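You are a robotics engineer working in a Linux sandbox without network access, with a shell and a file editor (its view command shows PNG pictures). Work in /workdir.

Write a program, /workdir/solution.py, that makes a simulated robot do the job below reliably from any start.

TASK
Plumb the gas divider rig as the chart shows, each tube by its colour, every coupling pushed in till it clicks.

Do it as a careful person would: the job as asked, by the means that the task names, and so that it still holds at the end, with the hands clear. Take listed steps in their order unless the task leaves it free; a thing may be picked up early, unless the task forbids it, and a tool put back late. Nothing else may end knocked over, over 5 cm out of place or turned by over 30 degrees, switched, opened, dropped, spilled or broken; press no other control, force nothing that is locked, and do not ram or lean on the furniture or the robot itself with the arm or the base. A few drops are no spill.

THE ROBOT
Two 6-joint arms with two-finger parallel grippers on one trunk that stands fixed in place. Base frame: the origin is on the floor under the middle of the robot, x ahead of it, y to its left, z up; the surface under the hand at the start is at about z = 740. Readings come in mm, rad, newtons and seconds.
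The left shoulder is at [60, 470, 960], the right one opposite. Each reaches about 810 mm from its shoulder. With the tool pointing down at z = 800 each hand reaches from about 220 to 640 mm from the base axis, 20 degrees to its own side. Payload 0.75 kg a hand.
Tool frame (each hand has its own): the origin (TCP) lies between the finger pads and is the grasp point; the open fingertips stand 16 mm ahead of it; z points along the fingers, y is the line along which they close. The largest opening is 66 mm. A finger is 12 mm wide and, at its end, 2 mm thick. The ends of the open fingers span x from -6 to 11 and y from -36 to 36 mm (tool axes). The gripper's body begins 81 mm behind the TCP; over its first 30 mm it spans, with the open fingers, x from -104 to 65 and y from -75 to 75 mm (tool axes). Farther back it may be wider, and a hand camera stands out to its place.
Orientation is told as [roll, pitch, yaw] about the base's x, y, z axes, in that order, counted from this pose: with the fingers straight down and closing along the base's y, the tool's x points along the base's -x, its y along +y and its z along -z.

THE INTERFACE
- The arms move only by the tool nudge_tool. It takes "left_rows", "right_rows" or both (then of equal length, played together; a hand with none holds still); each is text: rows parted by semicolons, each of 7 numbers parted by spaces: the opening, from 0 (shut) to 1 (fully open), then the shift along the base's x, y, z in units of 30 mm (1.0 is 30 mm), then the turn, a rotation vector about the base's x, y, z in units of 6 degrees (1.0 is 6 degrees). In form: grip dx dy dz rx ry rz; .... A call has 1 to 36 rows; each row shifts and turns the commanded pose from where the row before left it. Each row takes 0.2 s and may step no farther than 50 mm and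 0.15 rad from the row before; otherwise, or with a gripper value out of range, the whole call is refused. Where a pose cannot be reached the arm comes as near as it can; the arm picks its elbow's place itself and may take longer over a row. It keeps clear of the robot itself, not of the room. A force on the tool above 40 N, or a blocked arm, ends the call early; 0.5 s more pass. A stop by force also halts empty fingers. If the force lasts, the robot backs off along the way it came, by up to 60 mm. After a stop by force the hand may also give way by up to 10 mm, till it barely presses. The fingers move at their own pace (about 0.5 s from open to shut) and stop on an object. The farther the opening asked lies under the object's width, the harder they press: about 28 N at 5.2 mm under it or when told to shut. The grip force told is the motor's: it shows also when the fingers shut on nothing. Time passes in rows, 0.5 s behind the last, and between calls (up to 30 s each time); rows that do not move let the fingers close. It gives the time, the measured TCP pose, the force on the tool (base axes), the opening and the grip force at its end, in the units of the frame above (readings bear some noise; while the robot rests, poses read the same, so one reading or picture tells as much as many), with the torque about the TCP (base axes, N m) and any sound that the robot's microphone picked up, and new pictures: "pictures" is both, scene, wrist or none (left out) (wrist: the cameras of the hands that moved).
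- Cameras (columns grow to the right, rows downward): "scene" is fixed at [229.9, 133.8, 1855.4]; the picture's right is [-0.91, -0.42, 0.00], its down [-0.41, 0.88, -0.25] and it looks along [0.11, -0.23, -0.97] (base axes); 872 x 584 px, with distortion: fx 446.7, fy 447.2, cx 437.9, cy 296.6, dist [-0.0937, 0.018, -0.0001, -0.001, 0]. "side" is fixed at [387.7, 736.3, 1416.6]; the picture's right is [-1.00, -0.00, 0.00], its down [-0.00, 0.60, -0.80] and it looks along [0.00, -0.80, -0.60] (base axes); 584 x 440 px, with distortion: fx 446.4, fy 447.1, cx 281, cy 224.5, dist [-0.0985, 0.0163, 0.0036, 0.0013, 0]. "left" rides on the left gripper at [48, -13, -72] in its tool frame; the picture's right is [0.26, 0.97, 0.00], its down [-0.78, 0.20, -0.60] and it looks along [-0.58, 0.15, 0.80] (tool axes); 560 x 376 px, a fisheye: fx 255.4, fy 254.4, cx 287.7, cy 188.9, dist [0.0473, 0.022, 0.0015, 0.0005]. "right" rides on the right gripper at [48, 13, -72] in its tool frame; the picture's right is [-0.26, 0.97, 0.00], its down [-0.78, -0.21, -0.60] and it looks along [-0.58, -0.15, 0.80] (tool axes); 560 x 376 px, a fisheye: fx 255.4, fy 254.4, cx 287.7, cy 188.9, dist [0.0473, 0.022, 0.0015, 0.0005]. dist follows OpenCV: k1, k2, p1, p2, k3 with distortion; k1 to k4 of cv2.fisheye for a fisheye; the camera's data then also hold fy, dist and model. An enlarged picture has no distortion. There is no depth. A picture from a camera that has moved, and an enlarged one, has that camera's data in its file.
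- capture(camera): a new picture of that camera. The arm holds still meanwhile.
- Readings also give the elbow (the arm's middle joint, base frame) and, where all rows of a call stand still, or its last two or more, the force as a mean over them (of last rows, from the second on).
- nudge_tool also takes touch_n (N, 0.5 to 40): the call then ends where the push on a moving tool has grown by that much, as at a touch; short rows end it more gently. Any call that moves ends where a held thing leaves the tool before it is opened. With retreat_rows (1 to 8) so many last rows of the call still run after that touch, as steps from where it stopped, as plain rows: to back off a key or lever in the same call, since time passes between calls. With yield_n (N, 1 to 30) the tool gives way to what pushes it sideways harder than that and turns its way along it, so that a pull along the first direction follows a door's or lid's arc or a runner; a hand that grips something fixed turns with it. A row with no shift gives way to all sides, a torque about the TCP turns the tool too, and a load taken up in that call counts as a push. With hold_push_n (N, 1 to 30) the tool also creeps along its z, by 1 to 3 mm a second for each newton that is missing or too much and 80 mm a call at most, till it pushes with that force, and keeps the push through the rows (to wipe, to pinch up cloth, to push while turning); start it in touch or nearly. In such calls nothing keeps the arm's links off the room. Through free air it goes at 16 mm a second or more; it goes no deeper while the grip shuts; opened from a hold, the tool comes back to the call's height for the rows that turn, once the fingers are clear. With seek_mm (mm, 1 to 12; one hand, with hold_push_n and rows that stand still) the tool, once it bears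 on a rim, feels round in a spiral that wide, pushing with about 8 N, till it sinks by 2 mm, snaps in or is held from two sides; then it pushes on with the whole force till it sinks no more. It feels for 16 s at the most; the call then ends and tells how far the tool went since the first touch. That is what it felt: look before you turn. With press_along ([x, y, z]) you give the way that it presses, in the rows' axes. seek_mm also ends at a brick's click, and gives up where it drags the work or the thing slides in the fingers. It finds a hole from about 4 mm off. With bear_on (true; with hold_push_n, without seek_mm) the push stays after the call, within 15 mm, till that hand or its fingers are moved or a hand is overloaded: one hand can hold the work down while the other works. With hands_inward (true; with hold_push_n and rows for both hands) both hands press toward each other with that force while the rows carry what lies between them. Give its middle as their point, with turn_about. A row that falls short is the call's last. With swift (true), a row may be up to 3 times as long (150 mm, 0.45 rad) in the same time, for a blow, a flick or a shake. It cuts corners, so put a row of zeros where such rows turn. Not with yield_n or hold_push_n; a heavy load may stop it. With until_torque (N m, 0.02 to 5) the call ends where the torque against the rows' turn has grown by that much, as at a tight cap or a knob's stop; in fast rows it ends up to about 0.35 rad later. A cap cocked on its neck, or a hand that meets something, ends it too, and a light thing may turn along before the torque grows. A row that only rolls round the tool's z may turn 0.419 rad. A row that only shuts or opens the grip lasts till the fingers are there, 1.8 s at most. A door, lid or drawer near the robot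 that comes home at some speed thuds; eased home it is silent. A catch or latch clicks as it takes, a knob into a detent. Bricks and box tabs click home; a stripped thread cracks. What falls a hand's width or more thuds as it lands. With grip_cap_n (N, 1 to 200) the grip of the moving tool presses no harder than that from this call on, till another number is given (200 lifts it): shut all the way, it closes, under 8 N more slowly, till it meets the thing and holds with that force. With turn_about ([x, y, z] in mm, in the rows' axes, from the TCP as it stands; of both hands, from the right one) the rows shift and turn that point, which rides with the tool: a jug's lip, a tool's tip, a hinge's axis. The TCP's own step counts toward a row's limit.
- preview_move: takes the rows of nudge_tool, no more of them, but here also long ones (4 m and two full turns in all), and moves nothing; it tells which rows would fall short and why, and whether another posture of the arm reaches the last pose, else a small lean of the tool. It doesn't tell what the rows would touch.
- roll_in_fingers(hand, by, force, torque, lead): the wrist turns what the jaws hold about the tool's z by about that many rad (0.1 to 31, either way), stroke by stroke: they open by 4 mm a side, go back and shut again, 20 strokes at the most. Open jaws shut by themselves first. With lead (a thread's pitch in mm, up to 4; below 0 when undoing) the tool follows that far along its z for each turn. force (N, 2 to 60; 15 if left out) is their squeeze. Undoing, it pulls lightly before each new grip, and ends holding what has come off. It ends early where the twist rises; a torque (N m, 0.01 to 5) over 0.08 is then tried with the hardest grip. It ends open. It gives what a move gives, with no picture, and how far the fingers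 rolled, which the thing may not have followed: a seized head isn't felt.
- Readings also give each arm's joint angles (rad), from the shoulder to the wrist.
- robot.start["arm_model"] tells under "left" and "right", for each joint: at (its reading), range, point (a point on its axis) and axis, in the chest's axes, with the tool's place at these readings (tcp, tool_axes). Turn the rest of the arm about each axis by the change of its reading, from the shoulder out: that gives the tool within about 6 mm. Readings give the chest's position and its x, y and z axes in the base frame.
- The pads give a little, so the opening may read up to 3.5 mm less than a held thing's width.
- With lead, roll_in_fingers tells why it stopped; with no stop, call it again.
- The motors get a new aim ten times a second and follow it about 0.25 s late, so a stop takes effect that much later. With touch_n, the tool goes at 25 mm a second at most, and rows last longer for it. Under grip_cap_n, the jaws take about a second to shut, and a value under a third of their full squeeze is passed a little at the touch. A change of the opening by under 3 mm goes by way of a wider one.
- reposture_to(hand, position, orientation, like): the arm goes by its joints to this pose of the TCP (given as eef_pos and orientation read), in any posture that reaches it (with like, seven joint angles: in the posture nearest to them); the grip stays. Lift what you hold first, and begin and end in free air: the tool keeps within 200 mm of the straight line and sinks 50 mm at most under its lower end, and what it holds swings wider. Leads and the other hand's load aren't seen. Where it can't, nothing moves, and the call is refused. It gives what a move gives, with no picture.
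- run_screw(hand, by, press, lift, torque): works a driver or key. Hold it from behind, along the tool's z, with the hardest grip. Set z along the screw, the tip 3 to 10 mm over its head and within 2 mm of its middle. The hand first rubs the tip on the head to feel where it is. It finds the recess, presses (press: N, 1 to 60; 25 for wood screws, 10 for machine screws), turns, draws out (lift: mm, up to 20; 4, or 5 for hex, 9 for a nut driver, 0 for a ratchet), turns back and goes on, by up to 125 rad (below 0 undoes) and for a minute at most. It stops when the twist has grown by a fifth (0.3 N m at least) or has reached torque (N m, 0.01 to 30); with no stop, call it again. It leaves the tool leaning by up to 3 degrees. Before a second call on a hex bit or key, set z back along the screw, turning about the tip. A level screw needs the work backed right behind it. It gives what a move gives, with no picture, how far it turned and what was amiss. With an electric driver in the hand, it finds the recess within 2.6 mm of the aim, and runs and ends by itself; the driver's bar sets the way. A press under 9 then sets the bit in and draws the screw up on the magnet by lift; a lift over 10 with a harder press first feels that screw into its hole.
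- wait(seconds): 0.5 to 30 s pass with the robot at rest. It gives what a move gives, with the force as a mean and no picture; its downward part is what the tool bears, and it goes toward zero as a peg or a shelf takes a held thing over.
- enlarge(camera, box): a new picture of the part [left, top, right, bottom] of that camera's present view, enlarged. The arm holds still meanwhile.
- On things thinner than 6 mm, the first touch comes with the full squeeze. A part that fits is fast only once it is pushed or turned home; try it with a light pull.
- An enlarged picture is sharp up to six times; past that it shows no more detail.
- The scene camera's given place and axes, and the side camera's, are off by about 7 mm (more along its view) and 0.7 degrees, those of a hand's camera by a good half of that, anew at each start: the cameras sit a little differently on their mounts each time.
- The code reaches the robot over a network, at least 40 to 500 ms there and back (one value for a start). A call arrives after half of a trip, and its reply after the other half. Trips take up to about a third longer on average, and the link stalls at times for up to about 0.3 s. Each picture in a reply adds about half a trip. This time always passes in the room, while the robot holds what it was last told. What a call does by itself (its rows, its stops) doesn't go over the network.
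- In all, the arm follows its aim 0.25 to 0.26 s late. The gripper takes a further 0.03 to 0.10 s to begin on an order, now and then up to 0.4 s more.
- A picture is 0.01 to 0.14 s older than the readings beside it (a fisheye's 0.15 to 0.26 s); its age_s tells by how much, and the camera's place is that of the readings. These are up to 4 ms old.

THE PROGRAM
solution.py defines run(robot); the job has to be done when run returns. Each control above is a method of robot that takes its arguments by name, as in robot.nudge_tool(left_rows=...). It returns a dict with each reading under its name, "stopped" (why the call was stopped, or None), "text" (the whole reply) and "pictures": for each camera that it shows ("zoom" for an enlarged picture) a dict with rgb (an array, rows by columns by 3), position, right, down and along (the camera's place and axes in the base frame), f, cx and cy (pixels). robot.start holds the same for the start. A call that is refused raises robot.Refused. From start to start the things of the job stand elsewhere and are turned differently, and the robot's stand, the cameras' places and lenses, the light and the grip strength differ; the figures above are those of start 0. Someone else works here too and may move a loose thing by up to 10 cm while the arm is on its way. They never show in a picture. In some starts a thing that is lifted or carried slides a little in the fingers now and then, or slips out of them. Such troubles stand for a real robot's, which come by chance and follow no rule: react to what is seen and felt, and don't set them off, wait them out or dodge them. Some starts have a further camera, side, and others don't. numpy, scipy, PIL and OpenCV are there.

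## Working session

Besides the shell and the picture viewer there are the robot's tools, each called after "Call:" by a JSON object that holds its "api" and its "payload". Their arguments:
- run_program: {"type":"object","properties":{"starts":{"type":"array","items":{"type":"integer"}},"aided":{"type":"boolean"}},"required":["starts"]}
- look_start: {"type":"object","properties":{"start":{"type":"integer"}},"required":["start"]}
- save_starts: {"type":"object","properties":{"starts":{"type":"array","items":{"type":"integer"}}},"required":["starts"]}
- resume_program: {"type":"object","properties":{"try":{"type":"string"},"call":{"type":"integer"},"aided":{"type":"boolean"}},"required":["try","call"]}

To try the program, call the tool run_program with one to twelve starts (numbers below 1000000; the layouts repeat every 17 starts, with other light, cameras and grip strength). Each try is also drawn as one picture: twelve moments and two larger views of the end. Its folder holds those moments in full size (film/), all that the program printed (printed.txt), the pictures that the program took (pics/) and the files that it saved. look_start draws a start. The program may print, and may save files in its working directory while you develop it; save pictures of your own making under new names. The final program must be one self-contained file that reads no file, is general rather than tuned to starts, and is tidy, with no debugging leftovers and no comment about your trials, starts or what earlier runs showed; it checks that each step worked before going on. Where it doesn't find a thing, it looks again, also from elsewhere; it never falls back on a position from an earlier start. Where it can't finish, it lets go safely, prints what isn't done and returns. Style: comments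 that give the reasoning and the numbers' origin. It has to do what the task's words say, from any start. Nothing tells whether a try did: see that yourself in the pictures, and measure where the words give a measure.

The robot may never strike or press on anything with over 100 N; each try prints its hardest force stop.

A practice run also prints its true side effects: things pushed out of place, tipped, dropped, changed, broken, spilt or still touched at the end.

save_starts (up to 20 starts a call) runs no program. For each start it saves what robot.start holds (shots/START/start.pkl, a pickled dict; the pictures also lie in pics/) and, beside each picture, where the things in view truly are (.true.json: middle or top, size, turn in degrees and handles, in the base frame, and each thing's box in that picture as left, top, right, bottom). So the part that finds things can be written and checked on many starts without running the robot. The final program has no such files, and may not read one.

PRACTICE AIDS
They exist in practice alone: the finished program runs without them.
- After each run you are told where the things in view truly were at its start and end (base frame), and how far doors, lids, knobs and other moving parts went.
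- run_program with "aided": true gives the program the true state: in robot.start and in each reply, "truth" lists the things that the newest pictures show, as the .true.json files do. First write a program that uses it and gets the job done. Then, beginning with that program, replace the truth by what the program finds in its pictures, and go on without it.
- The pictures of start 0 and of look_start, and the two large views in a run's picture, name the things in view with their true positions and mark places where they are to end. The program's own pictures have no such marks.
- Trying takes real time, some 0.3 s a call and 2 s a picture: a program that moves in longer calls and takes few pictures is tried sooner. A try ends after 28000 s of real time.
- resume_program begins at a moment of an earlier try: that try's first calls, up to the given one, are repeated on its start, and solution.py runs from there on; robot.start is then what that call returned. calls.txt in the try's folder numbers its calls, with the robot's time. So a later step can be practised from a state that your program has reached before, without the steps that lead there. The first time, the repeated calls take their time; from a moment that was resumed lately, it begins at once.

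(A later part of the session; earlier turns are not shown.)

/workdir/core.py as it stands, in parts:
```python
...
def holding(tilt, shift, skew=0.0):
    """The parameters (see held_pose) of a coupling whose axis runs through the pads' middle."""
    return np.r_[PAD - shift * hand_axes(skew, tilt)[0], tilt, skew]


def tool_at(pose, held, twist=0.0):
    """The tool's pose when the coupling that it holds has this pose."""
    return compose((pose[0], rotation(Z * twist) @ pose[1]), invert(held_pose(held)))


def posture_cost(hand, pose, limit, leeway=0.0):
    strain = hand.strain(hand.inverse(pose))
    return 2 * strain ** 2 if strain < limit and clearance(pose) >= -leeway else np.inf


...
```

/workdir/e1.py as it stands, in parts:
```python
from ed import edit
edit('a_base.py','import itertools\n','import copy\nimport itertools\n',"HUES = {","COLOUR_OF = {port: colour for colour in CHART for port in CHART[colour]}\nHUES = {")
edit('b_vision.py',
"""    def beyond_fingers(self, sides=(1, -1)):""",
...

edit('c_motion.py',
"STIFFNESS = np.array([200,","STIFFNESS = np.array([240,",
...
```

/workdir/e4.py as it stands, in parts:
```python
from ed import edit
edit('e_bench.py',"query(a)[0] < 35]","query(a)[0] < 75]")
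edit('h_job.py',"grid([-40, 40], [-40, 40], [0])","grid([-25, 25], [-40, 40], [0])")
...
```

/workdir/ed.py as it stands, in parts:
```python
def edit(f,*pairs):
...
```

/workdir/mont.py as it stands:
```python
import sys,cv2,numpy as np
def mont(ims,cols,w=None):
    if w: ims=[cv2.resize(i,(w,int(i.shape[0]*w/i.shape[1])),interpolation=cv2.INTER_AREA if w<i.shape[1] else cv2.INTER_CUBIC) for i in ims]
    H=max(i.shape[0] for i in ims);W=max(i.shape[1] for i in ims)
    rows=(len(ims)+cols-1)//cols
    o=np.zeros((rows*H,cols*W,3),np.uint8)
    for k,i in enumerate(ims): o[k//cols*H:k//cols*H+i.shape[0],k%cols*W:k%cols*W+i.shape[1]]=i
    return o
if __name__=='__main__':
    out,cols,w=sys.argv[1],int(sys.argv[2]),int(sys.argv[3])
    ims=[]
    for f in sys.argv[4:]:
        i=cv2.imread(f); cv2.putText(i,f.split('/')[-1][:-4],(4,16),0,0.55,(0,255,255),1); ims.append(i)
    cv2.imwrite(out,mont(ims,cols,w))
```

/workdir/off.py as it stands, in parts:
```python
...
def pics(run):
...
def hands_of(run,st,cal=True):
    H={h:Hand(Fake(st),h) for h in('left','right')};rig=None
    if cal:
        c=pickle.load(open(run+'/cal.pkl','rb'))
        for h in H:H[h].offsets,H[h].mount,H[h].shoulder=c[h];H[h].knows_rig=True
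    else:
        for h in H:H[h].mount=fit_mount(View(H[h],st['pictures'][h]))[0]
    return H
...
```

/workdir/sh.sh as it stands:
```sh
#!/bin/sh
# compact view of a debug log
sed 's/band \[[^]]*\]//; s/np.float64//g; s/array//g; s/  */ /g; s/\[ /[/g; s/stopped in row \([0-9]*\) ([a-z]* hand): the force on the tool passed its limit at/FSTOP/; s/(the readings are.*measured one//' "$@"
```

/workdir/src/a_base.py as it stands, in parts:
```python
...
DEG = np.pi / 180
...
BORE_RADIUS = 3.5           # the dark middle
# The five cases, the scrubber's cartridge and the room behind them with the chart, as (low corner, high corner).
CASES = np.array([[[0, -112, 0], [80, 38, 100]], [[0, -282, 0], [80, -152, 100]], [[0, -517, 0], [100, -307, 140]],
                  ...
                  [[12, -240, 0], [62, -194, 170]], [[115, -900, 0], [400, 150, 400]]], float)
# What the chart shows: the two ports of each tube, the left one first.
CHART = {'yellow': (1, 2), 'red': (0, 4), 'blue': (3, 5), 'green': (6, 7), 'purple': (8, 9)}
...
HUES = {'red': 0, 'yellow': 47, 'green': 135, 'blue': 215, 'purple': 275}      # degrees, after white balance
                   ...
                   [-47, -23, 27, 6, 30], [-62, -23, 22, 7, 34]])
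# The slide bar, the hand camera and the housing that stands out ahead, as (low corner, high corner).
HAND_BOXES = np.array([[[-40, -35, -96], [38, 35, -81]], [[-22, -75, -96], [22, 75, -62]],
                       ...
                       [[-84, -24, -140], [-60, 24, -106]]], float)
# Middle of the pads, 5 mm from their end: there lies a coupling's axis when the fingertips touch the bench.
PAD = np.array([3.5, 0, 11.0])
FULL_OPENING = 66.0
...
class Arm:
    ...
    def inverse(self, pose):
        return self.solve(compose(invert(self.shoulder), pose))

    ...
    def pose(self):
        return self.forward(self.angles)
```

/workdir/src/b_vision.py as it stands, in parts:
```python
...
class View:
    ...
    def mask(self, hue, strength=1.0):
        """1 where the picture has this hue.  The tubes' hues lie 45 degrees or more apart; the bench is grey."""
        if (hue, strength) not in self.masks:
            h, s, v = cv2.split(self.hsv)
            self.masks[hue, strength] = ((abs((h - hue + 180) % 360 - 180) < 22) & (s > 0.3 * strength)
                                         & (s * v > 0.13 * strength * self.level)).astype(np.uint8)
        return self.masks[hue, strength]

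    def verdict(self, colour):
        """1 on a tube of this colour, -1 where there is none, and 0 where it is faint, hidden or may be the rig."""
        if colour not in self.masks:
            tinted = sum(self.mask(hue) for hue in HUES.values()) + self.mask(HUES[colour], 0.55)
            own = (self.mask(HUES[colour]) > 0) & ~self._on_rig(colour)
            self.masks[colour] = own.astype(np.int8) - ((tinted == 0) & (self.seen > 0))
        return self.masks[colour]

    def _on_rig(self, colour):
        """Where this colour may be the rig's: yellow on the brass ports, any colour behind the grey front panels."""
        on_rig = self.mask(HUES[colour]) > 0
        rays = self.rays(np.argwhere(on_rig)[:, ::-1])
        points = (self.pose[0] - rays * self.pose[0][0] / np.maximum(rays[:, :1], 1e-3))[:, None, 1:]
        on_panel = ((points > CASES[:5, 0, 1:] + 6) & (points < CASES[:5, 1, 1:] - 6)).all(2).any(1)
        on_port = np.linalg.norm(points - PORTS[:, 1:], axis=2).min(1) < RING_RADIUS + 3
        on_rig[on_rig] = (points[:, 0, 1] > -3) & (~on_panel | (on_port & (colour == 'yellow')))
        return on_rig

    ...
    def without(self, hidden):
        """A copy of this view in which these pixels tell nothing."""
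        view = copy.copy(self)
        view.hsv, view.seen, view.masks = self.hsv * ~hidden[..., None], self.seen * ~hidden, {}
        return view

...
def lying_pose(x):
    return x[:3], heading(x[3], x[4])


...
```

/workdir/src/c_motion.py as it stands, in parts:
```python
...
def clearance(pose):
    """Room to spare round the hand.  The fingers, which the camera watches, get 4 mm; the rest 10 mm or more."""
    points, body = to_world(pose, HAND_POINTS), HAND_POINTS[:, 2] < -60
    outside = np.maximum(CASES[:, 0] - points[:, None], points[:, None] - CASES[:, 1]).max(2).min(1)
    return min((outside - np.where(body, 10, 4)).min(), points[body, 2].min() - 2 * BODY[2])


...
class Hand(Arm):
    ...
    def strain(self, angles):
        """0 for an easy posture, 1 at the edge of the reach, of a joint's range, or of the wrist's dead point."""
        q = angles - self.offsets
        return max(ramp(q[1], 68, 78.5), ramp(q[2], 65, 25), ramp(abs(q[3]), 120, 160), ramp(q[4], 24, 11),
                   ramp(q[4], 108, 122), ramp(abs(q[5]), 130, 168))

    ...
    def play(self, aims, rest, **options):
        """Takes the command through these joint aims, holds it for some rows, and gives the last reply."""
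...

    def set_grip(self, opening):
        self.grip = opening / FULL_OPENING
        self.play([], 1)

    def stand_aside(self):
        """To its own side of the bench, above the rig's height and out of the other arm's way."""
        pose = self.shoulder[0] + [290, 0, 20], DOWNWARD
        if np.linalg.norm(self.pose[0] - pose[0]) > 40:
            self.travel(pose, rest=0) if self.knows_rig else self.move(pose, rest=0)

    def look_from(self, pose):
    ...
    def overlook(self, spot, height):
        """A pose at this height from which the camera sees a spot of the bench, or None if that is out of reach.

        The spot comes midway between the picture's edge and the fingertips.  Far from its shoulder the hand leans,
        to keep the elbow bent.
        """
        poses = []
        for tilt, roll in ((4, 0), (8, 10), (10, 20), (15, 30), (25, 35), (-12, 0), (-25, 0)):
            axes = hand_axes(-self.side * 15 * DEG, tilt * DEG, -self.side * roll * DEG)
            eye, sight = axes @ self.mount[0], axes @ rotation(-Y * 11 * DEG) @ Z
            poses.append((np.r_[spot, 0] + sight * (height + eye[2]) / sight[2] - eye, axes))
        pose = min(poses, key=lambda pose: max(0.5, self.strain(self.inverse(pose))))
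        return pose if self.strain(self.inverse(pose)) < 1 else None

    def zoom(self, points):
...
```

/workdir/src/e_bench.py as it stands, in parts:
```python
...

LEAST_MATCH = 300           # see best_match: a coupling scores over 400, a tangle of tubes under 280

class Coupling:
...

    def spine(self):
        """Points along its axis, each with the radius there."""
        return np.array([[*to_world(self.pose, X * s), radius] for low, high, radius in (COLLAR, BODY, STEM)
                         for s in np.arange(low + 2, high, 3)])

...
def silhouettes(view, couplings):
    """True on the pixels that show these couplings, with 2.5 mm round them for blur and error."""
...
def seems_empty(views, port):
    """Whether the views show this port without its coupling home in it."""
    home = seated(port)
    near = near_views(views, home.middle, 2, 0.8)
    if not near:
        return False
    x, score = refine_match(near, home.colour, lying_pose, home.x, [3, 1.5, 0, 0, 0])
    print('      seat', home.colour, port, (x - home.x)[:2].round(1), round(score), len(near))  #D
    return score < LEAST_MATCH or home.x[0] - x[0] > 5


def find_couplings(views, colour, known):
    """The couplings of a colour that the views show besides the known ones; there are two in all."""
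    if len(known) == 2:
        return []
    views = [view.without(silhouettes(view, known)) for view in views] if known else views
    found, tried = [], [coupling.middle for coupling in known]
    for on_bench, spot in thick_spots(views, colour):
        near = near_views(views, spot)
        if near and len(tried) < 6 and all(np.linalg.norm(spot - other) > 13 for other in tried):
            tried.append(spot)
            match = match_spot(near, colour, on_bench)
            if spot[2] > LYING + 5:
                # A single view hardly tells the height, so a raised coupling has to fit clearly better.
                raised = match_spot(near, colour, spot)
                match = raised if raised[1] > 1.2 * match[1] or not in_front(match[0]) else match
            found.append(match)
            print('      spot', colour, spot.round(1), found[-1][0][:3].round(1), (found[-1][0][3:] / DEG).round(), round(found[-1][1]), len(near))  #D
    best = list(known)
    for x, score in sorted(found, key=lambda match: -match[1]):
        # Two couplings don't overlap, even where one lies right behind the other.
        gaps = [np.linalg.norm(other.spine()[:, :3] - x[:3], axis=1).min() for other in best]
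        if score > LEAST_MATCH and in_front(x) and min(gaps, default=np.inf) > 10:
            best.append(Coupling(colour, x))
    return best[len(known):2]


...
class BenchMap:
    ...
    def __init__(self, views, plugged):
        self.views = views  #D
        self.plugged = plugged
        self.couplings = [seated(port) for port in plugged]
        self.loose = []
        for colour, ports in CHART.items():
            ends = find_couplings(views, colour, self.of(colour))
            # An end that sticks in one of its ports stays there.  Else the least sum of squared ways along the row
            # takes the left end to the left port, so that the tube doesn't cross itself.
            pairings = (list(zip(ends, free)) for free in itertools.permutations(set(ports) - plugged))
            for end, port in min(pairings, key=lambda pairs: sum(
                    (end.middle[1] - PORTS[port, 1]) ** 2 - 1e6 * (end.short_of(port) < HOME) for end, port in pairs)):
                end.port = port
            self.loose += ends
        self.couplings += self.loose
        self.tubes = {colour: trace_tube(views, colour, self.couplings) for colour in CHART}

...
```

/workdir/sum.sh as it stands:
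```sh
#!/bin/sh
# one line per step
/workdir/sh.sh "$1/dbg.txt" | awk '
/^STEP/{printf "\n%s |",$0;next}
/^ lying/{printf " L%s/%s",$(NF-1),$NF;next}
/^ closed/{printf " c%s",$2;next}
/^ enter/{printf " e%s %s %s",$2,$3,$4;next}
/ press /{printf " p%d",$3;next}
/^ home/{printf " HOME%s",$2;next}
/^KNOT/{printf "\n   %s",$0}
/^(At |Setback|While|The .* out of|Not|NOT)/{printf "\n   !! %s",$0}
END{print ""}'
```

```bash
cd /workdir && ls runs/015_start28 | head -50; ./sum.sh runs/015_start28 | head -70
```

```text
cal.pkl
calls.txt
dbg.txt
film
film.png
knot026.png
knot043.png
knot061.png
knot091.png
knot119.png
log.pkl
map024.png
map041.png
map059.png
map088.png
map117.png
map144.png
map169.png
map195.png
map328.png
pics
printed.txt
solution.py

   KNOT 26 ('blue', 'purple') False [(131, 'purple'), (177, 'blue')]
STEP 26 purple [-66. -560. 7.] -33 -> 8 park [-150. -402. 7.] 20 right [45. 0.] 0 0.41 -2 [15. 15.] -1.0 | L452/1.0 c12.6
   KNOT 43 ('blue', 'purple') True [(193, 'blue')]
STEP 44 yellow [-60. -233. 7.] -9 -> 2 park [-70. -212. 7.] 0 left [45. 0.] 0 0.15 -2 [15. 15.] -1.0 | L348/0.99 c12.6
   KNOT 61 ('blue', 'purple') True [(193, 'blue')]
STEP 61 blue [-121. -355. 7.] 15 -> 3 right [45. 0.] 0 0.67 -2 [15. 15.] -1.0 | L447/1.0 c12.6 e[6.7 0.2 0.2] p10 p16 p21 p26 HOME[12.9
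   KNOT 91 ('blue', 'purple') True [(79, 'blue')]
STEP 91 blue [-109. -432. 7.] -2 -> 5 park [-150. -362. 7.] 0 right [15. 0.] 0 0.0 -2 [15. 15.] -1.0 | L507/1.0 c12.9
   KNOT 119 ('blue', 'purple') False []
STEP 119 green [-62. -714. 7.] -35 -> 6 right [30. 0.] 0 0.0 -2 [15. 15.] -1.0 | L488/0.99 c12.6 e[4.9 0.1 -0.3] p10 p16 p21 p26 HOME[14.2
STEP 144 green [-107. -779. 7.] -47 -> 7 right [30. 0.] 0 0.16 -2 [15. 15.] -1.0 | L491/0.97 c12.6 e[5.4 0.1 -0.2] p10 p16 p21 p26 HOME[14.4
STEP 170 red [-139. -139. 7.] -5 -> 0 left [25. 0.] 0 0.02 -2 [15. 8.8] 3.0 | L462/0.87 c12.6 e[5.2 -0.2 0.2] p10 p16 p21 p26 HOME[12.8
STEP 196 yellow [-67. -213. 7.] 5 -> 2 left [40. 0.] 0 0.06 -2 [15. 15.] -1.0 | L325/0.65 c12.6 e[5.6 -0. -0. p10 p16 p21 p26 HOME[11.6
   !! Setback: the right arm FSTOP 47 N 
   !! Setback: the right arm FSTOP 40 N 
   !! Setback: the right arm FSTOP 40 N 
   !! Setback: the right arm FSTOP 40 N 
STEP 329 yellow [-48. -154. 7.] -11 -> 1 left [30. 0.] 0 0.0 -2 [15. 15.] -1.0 | L406/0.99 c12.6 e[6.5 0.3 0.3] p10 p16 p21 HOME[13.
   !! Setback: the right arm FSTOP 47 N 
   !! Setback: the right arm FSTOP 40 N 
   !! Setback: the right arm FSTOP 40 N 
   !! Setback: the right arm FSTOP 40 N 
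   !! Setback: the right arm FSTOP 40 N 
   !! Setback: the right arm FSTOP 40 N 
   !! Setback: the right arm FSTOP 40 N 
   !! Setback: the right arm FSTOP 40 N 
   !! Setback: the right arm FSTOP 40 N 
   !! Setback: the right arm FSTOP 40 N 
   !! Not done: the purple tube is not latched in flow meter OUT.
   !! Not done: the purple tube is not latched in analyser feed IN.
   !! Not done: the red tube is not latched in divider SPAN.
   !! Not done: the blue tube is not latched in divider AIR.
```

```bash
cd /workdir && python3 mont.py v/a.png 2 760 runs/015_start28/map*.png; grep -n "spot red\|spot yellow" runs/015_start28/dbg.txt | head -60
```

```text
43:      spot yellow [ -57.8 -233.9    7. ] [ -59.6 -232.9    7. ] [-9.  0.] 727 3
44:      spot yellow [ -45.9 -155.     7. ] [ -47.7 -154.2    7. ] [-9.  0.] 713 3
45:      spot yellow [-128.6 -223.9    7. ] [-130.3 -226.4    7. ] [-5.  0.] 226 3
46:      spot yellow [-117.6 -144.6    7. ] [-121.1 -145.4    7. ] [-7.  0.] 142 3
47:      spot red [-132.5 -139.2    7. ] [-140.2 -139.2    7. ] [-5.  0.] 589 3
48:      spot red [-148.5 -220.3    7. ] [-148.5 -219.3    7. ] [-7.  0.] 606 3
71:      spot yellow [ -45.7 -154.2    7. ] [ -47.5 -153.5    7. ] [-7.  0.] 708 3
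72:      spot yellow [ -57.9 -233.5    7. ] [ -59.7 -232.7    7. ] [-9.  0.] 726 3
73:      spot yellow [-126.2 -225.9    7. ] [-129.  -225.9    7. ] [-5.  0.] 224 3
74:      spot yellow [-117.6 -144.6    7. ] [-119.6 -145.4    7. ] [-7.  0.] 152 3
75:      spot red [-132.5 -139.2    7. ] [-139.5 -138.5    7. ] [-5.  0.] 595 3
76:      spot red [-148.5 -219.6    7. ] [-147.8 -218.8    7. ] [-5.  0.] 614 3
105:      spot yellow [ -64.9 -213.2    7. ] [ -66.7 -213.2    7. ] [2. 0.] 508 2
106:      spot yellow [ -58. -153.   43.] [ -46.9 -154.4    7. ] [-9.  0.] 559 1
107:      spot yellow [-118.9 -147.7    7. ] [-125.6 -144.2    7. ] [173.   0.] 215 3
108:      spot yellow [-123.9 -216.8   13. ] [-133.1 -217.6    9.8] [11.  9.] 190 3
109:      spot red [-131.1 -139.6    7. ] [-138.8 -138.8    7. ] [-7.  0.] 404 3
110:      spot red [-148.1 -217.2    7. ] [-148.1 -217.9    7. ] [-5.  0.] 425 2
156:      spot yellow [ -46.4 -154.5    7. ] [ -48.2 -154.5    7. ] [-9.  0.] 692 2
157:      spot yellow [ -69.4 -211.3   11. ] [ -67.7 -213.2    7. ] [2. 0.] 381 3
158:      spot yellow [-116.  -143.8    9. ] [-122.7 -144.6    7. ] [-11.   0.] 215 3
159:      spot yellow [-129.7 -217.7   13. ] [-138.9 -221.    12.2] [-167.   -3.] 280 3
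160:      spot yellow [-164.5 -227.6   13. ] [-153.8 -225.1   13. ] [-160.    3.] 213 3
161:      spot red [-131.9 -139.6    7. ] [-139.7 -138.8    7. ] [-5.  0.] 400 3
162:      spot red [-164.7 -187.5   51. ] [-148.6 -218.3    7. ] [-5.  0.] 426 2
163:      spot red [-143.6 -225.2    9. ] [-148.1 -217.9    7. ] [-5.  0.] 415 3
188:      spot yellow [ -45.8 -155.2    7. ] [ -47.6 -154.4    7. ] [-9.  0.] 706 2
189:      spot yellow [ -65.5 -211.7   11. ] [ -66.8 -213.     7. ] [2. 0.] 364 3
190:      spot yellow [-117.9 -144.8    9. ] [-125.5 -145.6    7. ] [-185.    0.] 205 3
191:      spot yellow [-124.7 -217.1   13. ] [-135.5 -219.6   13.8] [-169.    0.] 163 3
192:      spot yellow [-123.7 -371.5    7. ] [-133.7 -370.     7. ] [169.   0.] -68 3
193:      spot yellow [ -94.3 -149.     7. ] [-105.  -146.5    7. ] [-187.    0.] 118 3
194:      spot red [-131.8 -139.7    7. ] [-139.5 -138.9    7. ] [-7.  0.] 406 3
195:      spot red [-148.7 -216.1    9. ] [-147.2 -217.5    7. ] [-5.  0.] 184 3
210:      spot yellow [ -46.4 -153.9    7. ] [ -46.4 -153.9    7. ] [-9.  0.] 682 3
211:      spot yellow [ -64.5 -214.1    7. ] [ -66.2 -213.1    7. ] [5. 0.] 458 3
212:      spot yellow [-117.9 -144.4    7. ] [-120.6 -145.2    7. ] [-7.  0.] 153 3
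213:      spot yellow [-145.4 -215.2   13. ] [-147.1 -220.5   10.5] [13. 12.] 264 2
214:      spot yellow [-124.8 -216.8   13. ] [-134.1 -218.5   11.5] [-167.    3.] 188 3
215:      spot red [-130.7 -139.5    7. ] [-139.2 -138.7    7. ] [-5.  0.] 601 3
216:      spot red [-164.1 -188.3   51. ] [-149.1 -217.5    7. ] [-4.  0.] 402 2
217:      spot red [-141.1 -213.     9. ] [-148.  -217.4    7. ] [-5.  0.] 402 2
260:      spot yellow [ -45.7 -153.3    7. ] [ -46.7 -153.3    7. ] [-9.  0.] 697 3
261:      spot yellow [ -64.1 -212.5    7. ] [ -65.8 -212.5    7. ] [5. 0.] 453 3
262:      spot yellow [ -75.2 -211.1   15. ] [ -67.7 -211.1   10.2] [ 0. -6.] 594 3
263:      spot yellow [-117.9 -144.4    7. ] [-120.6 -145.2    7. ] [-7.  0.] 159 3
264:      spot yellow [-124.6 -219.     7. ] [-135.4 -217.3    7. ] [-173.    0.] 21 3
265:      spot red [-130.7 -139.5    7. ] [-139.2 -138.7    7. ] [-7.  0.] 610 3
266:      spot red [-141.2 -215.6    7. ] [-148.  -217.4    7. ] [-5.  0.] 191 3
267:      spot red [-164.1 -188.3   51. ] [-147.6 -217.5    7. ] [-5.  0.] 398 2
309:      spot yellow [ -45.7 -154.5    7. ] [ -47.4 -153.7    7. ] [-9.  0.] 708 3
310:      spot yellow [ -65.4 -211.2   11. ] [ -65.8 -212.5    7. ] [5. 0.] 455 3
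311:      spot yellow [-117.9 -144.4    7. ] [-119.1 -145.2    7. ] [-9.  0.] 143 3
312:      spot yellow [-124.7 -218.3    9. ] [-135.4 -217.3    7. ] [-173.    0.] 24 3
313:      spot red [-130.7 -139.5    7. ] [-139.2 -138.7    7. ] [-5.  0.] 597 3
314:      spot red [-141.2 -215.6    7. ] [-148.  -217.4    7. ] [-5.  0.] 172 3
315:      spot red [-164.1 -188.3   51. ] [-147.6 -218.3    7. ] [-4.  0.] 387 2
358:      spot yellow [ -44.3 -153.3    7. ] [ -46.  -153.3    7. ] [-9.  0.] 631 2
359:      spot yellow [ -65.4 -210.5    9. ] [ -66.7 -213.     7. ] [5. 0.] 678 2
360:      spot yellow [-126.5 -218.7    9. ] [-135.7 -219.4    7. ] [-169.    0.] 137 3
```

View /workdir/v/a.png

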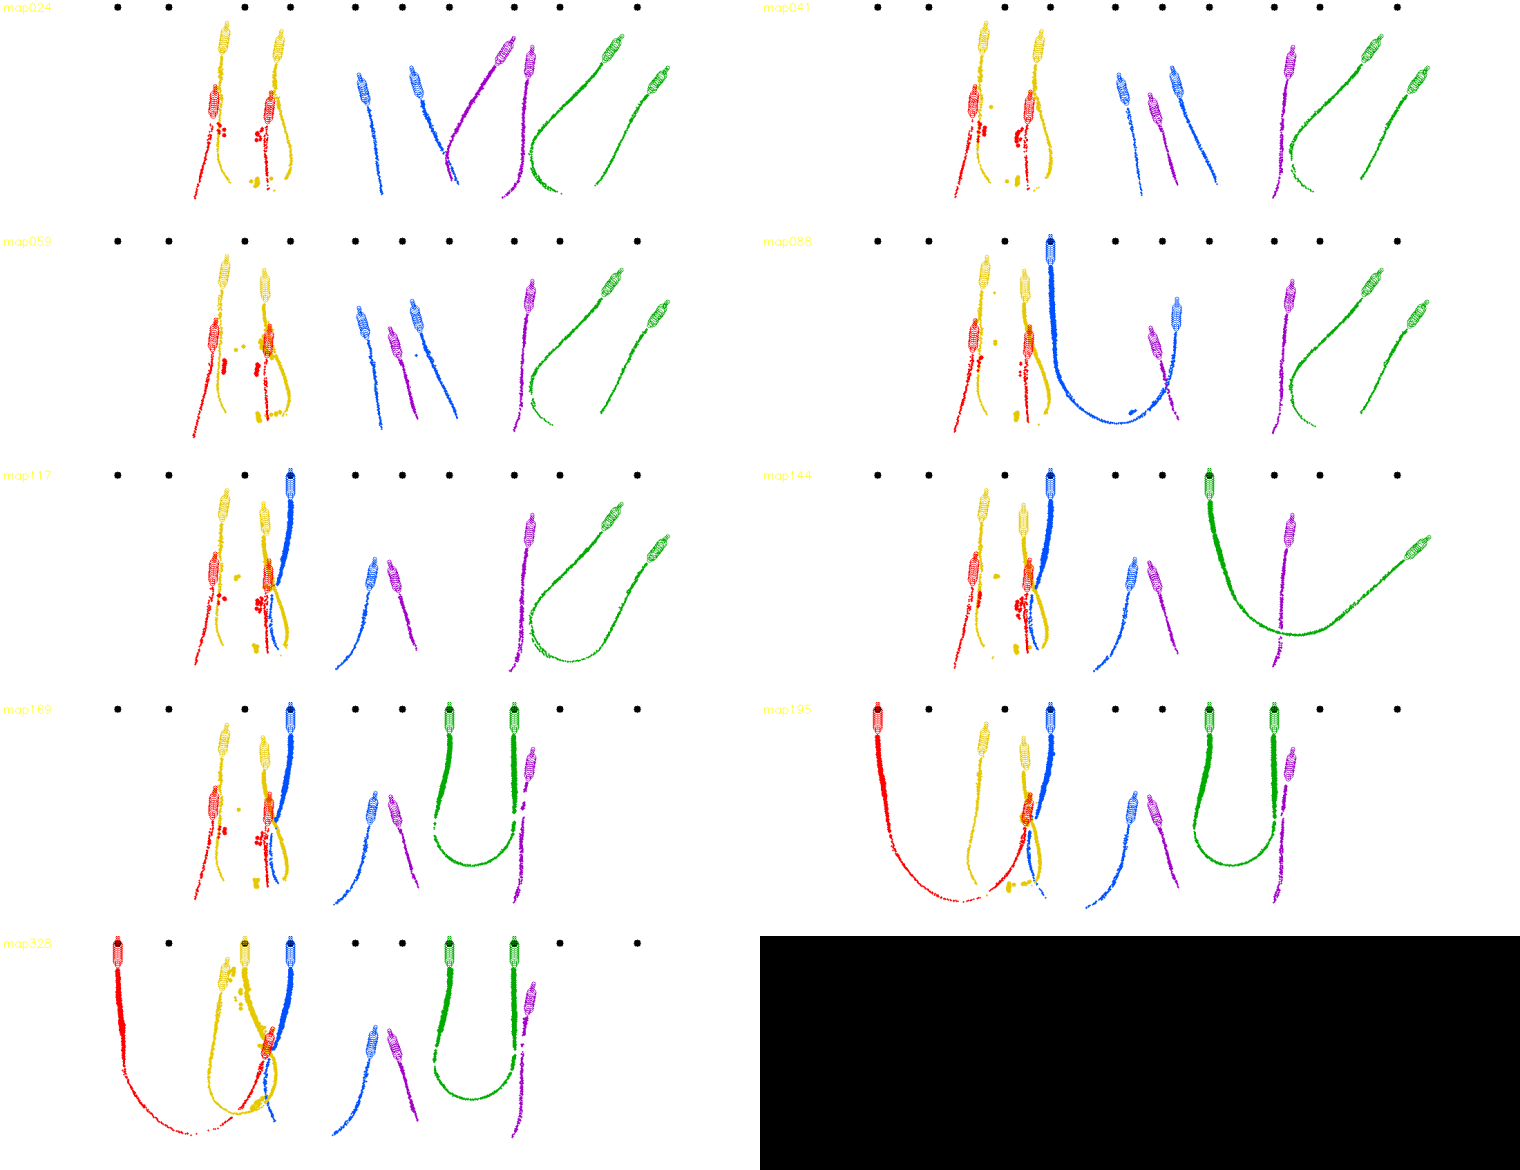

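```bash
cd /workdir && cp -r src src_v2 && cat > e5.py <<'EOF'
from ed import edit
edit('a_base.py',
("# The five cases, the scrubber's","# What the chart shows"),
'''# The five cases, as (low corner, high corner).
CASES = np.array([[[0, -112, 0], [80, 38, 100]], [[0, -282, 0], [80, -152, 100]], [[0, -517, 0], [100, -307, 140]],
                  [[0, -672, 0], [90, -542, 160]], [[0, -802, 0], [80, -702, 100]]], float)
# With them: the scrubber's cartridge, the chart behind, the wall on the right, the robot's stand at the bench's edge.
OBSTACLES = np.vstack([CASES, [[[12, -240, 0], [62, -194, 170]], [[115, -990, 0], [400, 150, 400]],
                               [[-900, -1500, 0], [400, -990, 900]], [[-900, -990, 0], [-330, 500, 105]]]])
''',
("# The slide bar, the hand camera","# Middle of the pads"),
'''# The gripper's body, its slide bar, its camera, two steps of its housing and the wrist, as (low corner, high corner).
HAND_BOXES = np.array([[[-40, -35, -96], [38, 35, -81]], [[-22, -75, -96], [22, 75, -62]],
                       [[36, -27, -92], [65, 27, -62]], [[-116, -24, -135], [-84, 24, -95]],
                       [[-84, -24, -140], [-60, 24, -106]], [[-35, -35, -230], [35, 35, -96]]], float)
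''')
edit('b_vision.py',
('''    def verdict(self, colour):''','''    def _on_rig'''),
'''    def foreign(self, colour, margin=1):
        """True on the other colours and within so many pixels of them, where blur mixes the hues."""
        others = sum(self.mask(hue) for name, hue in HUES.items() if name != colour)
        return cv2.dilate(others, np.ones((2 * margin + 1,) * 2)) > 0

    def verdict(self, colour):
        """1 on a tube of this colour, -1 where there is none, and 0 where it is faint, hidden or may be the rig."""
        if colour not in self.masks:
            own = (self.mask(HUES[colour]) > 0) & ~self._on_rig(colour)
            bare = (self.seen > 0) & (self.mask(HUES[colour], 0.55) == 0) & ~self.foreign(colour)
            self.masks[colour] = own.astype(np.int8) - bare
        return self.masks[colour]

''')
edit('c_motion.py',
"np.maximum(CASES[:, 0] - points[:, None], points[:, None] - CASES[:, 1])","np.maximum(OBSTACLES[:, 0] - points[:, None], points[:, None] - OBSTACLES[:, 1])",
('''    def set_grip(self''','''    def stand_aside'''),
'''    def set_grip(self, opening):
        """The gripper may begin half a second late, so this waits till the fingers are there or have stopped."""
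        self.grip = opening / FULL_OPENING
        for waited in range(4):
            before = self.opening
            self.play([], 1)
            if abs(self.opening - opening) < 1.5 or (waited and abs(self.opening - before) < 0.5):
                return

''',
'''        pose = min(poses, key=lambda pose: max(0.5, self.strain(self.inverse(pose))))
        return pose if self.strain(self.inverse(pose)) < 1 else None
''',
'''        return min((pose for pose in poses if self.strain(self.inverse(pose)) < 1 and clearance(pose) > 10),
                   key=lambda pose: max(0.5, self.strain(self.inverse(pose))), default=None)
''')
edit('e_bench.py',
("LEAST_MATCH = 300","    def spine"),
'''# See best_match: a free coupling scores over 400, one under two tubes 170 or more, a tangle of tubes under 280.
CLEAR_MATCH, LEAST_MATCH = 300, 140


class Coupling:
    """x: see lying_pose; port: the one that it sits in or is meant for; faint: whether little of it shows."""

    def __init__(self, colour, x, port=None, faint=False):
        self.colour, self.x, self.port, self.faint = colour, x, port, faint
        self.pose = lying_pose(x)
        self.middle = self.pose[0]

''',
"return score < LEAST_MATCH or home.x[0]","return score < CLEAR_MATCH or home.x[0]",
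('''    if len(known) == 2:''','''    for on_bench, spot in'''),
'''    ends = [coupling for coupling in known if coupling.colour == colour]
    if len(ends) == 2:
        return []
    views = [view.without(silhouettes(view, known)) for view in views]
    found, tried = [], [end.middle for end in ends]
''',
"    best = list(known)\n","    best = list(ends)\n",
'''best.append(Coupling(colour, x))
    return best[len(known):2]''','''best.append(Coupling(colour, x, faint=score < CLEAR_MATCH))
    return best[len(ends):2]''',
('''        for colour, ports in CHART.items():
            ends = find''','''            # An end that sticks'''),
'''        # Yellow comes last, when the others' brass stems are known.
        for colour, ports in sorted(CHART.items(), key=lambda tube: tube[0] == 'yellow'):
            ends = find_couplings(views, colour, self.couplings)
''',
'''            self.loose += ends
        self.couplings += self.loose
''','''            self.loose += ends
            self.couplings += ends
''')
EOF
python3 e5.py && ./build.sh && cat > t16.py <<'EOF'
from off import *
import time
for s in (11,12):
    run='runs/009_start%d'%s
    st,lg,P=pics(run);H=hands_of(run,st);hs=list(H.values())
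    print(s,[h.shoulder[0] for h in hs])
    for name,tilts,twists,shifts in (('now',(0,15,30,45),(0,-10,10,-20,20),(-2,)),('notwist',(0,15,30,45),(0,),(-2,)),('more',(0,15,30,45,55),(0,-10,10,-20,20,-35,35),(-2,-9))):
      print(name)
      for x in (-20,-32,-40,-50,-65,-90,-200,-280):
        row=''
        for y in range(130,-900,-40):
            n=0;tot=0
            for yaw in range(-90,91,20):
                if x+28*np.cos(yaw*DEG)>0: continue
                tot+=1
                p=lying_pose(np.array([x,y,7,yaw*DEG,0]))
                n+=not any(np.isfinite(posture_cost(h,tool_at(p,holding(t*DEG,sh,sk),tw*DEG),1)) for tw in twists for sh in shifts for sk in (0,np.pi) for h in hs for t in tilts[::-1])
            row+='.' if n==0 else '#' if n==tot else str(n)
        print('%5d'%x,row)
EOF
time python3 t16.py
```

```text
11 [array([-501.91,  190.23,  221.73]), array([-502.28, -757.18,  219.93])]
now
  -20 ...44555##44#5555####444..
  -32 ...344455444555444444433..
  -40 ...144445444444444444432..
  -50 ....2223334434222222222...
  -65 ....2.22.22222212211221...
  -90 ..........................
 -200 ..........................
 -280 55444333222222334444556455
notwist
  -20 ..2#####################1.
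  -32 ..15777776668777766777562.
  -40 ..14776676667666766777541.
  -50 ...355456566564555455543..
  -65 ...343443444444455345533..
  -90 ...............11.1211....
 -200 ..........................
 -280 77666555444444556666778977
more
  -20 ...122334333443223553221..
  -32 ....2233433333322222221...
  -40 ....222243222223222222....
  -50 .......1..22.11...........
  -65 ..........................
  -90 ..........................
 -200 ..........................
 -280 3322221.......122223344.43
12 [array([-457.32,  140.05,  218.7 ]), array([-453.  , -802.14,  223.51])]
now
  -20 ...44555444444445####444..
  -32 ...344454444444454444433..
  -40 ...144454444444455444432..
  -50 ....2222224444222222222...
  -65 ....2.22.22222212211221...
  -90 ..........................
 -200 ..........................
 -280 #7644443222222223444567#76
notwist
  -20 ..2#####################1.
  -32 ..17777766666666777787662.
  -40 ..15777766666666777788541.
  -50 ...355554466664455556543..
  -65 ...343453444444355456533..
  -90 ................1.11.1....
 -200 ..........................
 -280 #986666544444444566678###8
more
  -20 ...122333232332333454221..
  -32 ....2333322222233332221...
  -40 ....233332222223333322....
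  -50 ..........1221............
  -65 ..........................
  -90 ..........................
 -200 ..........................
 -280 95432221........2222445#54
real	1m55.060s
user	1m55.047s
sys	0m0.068s
```

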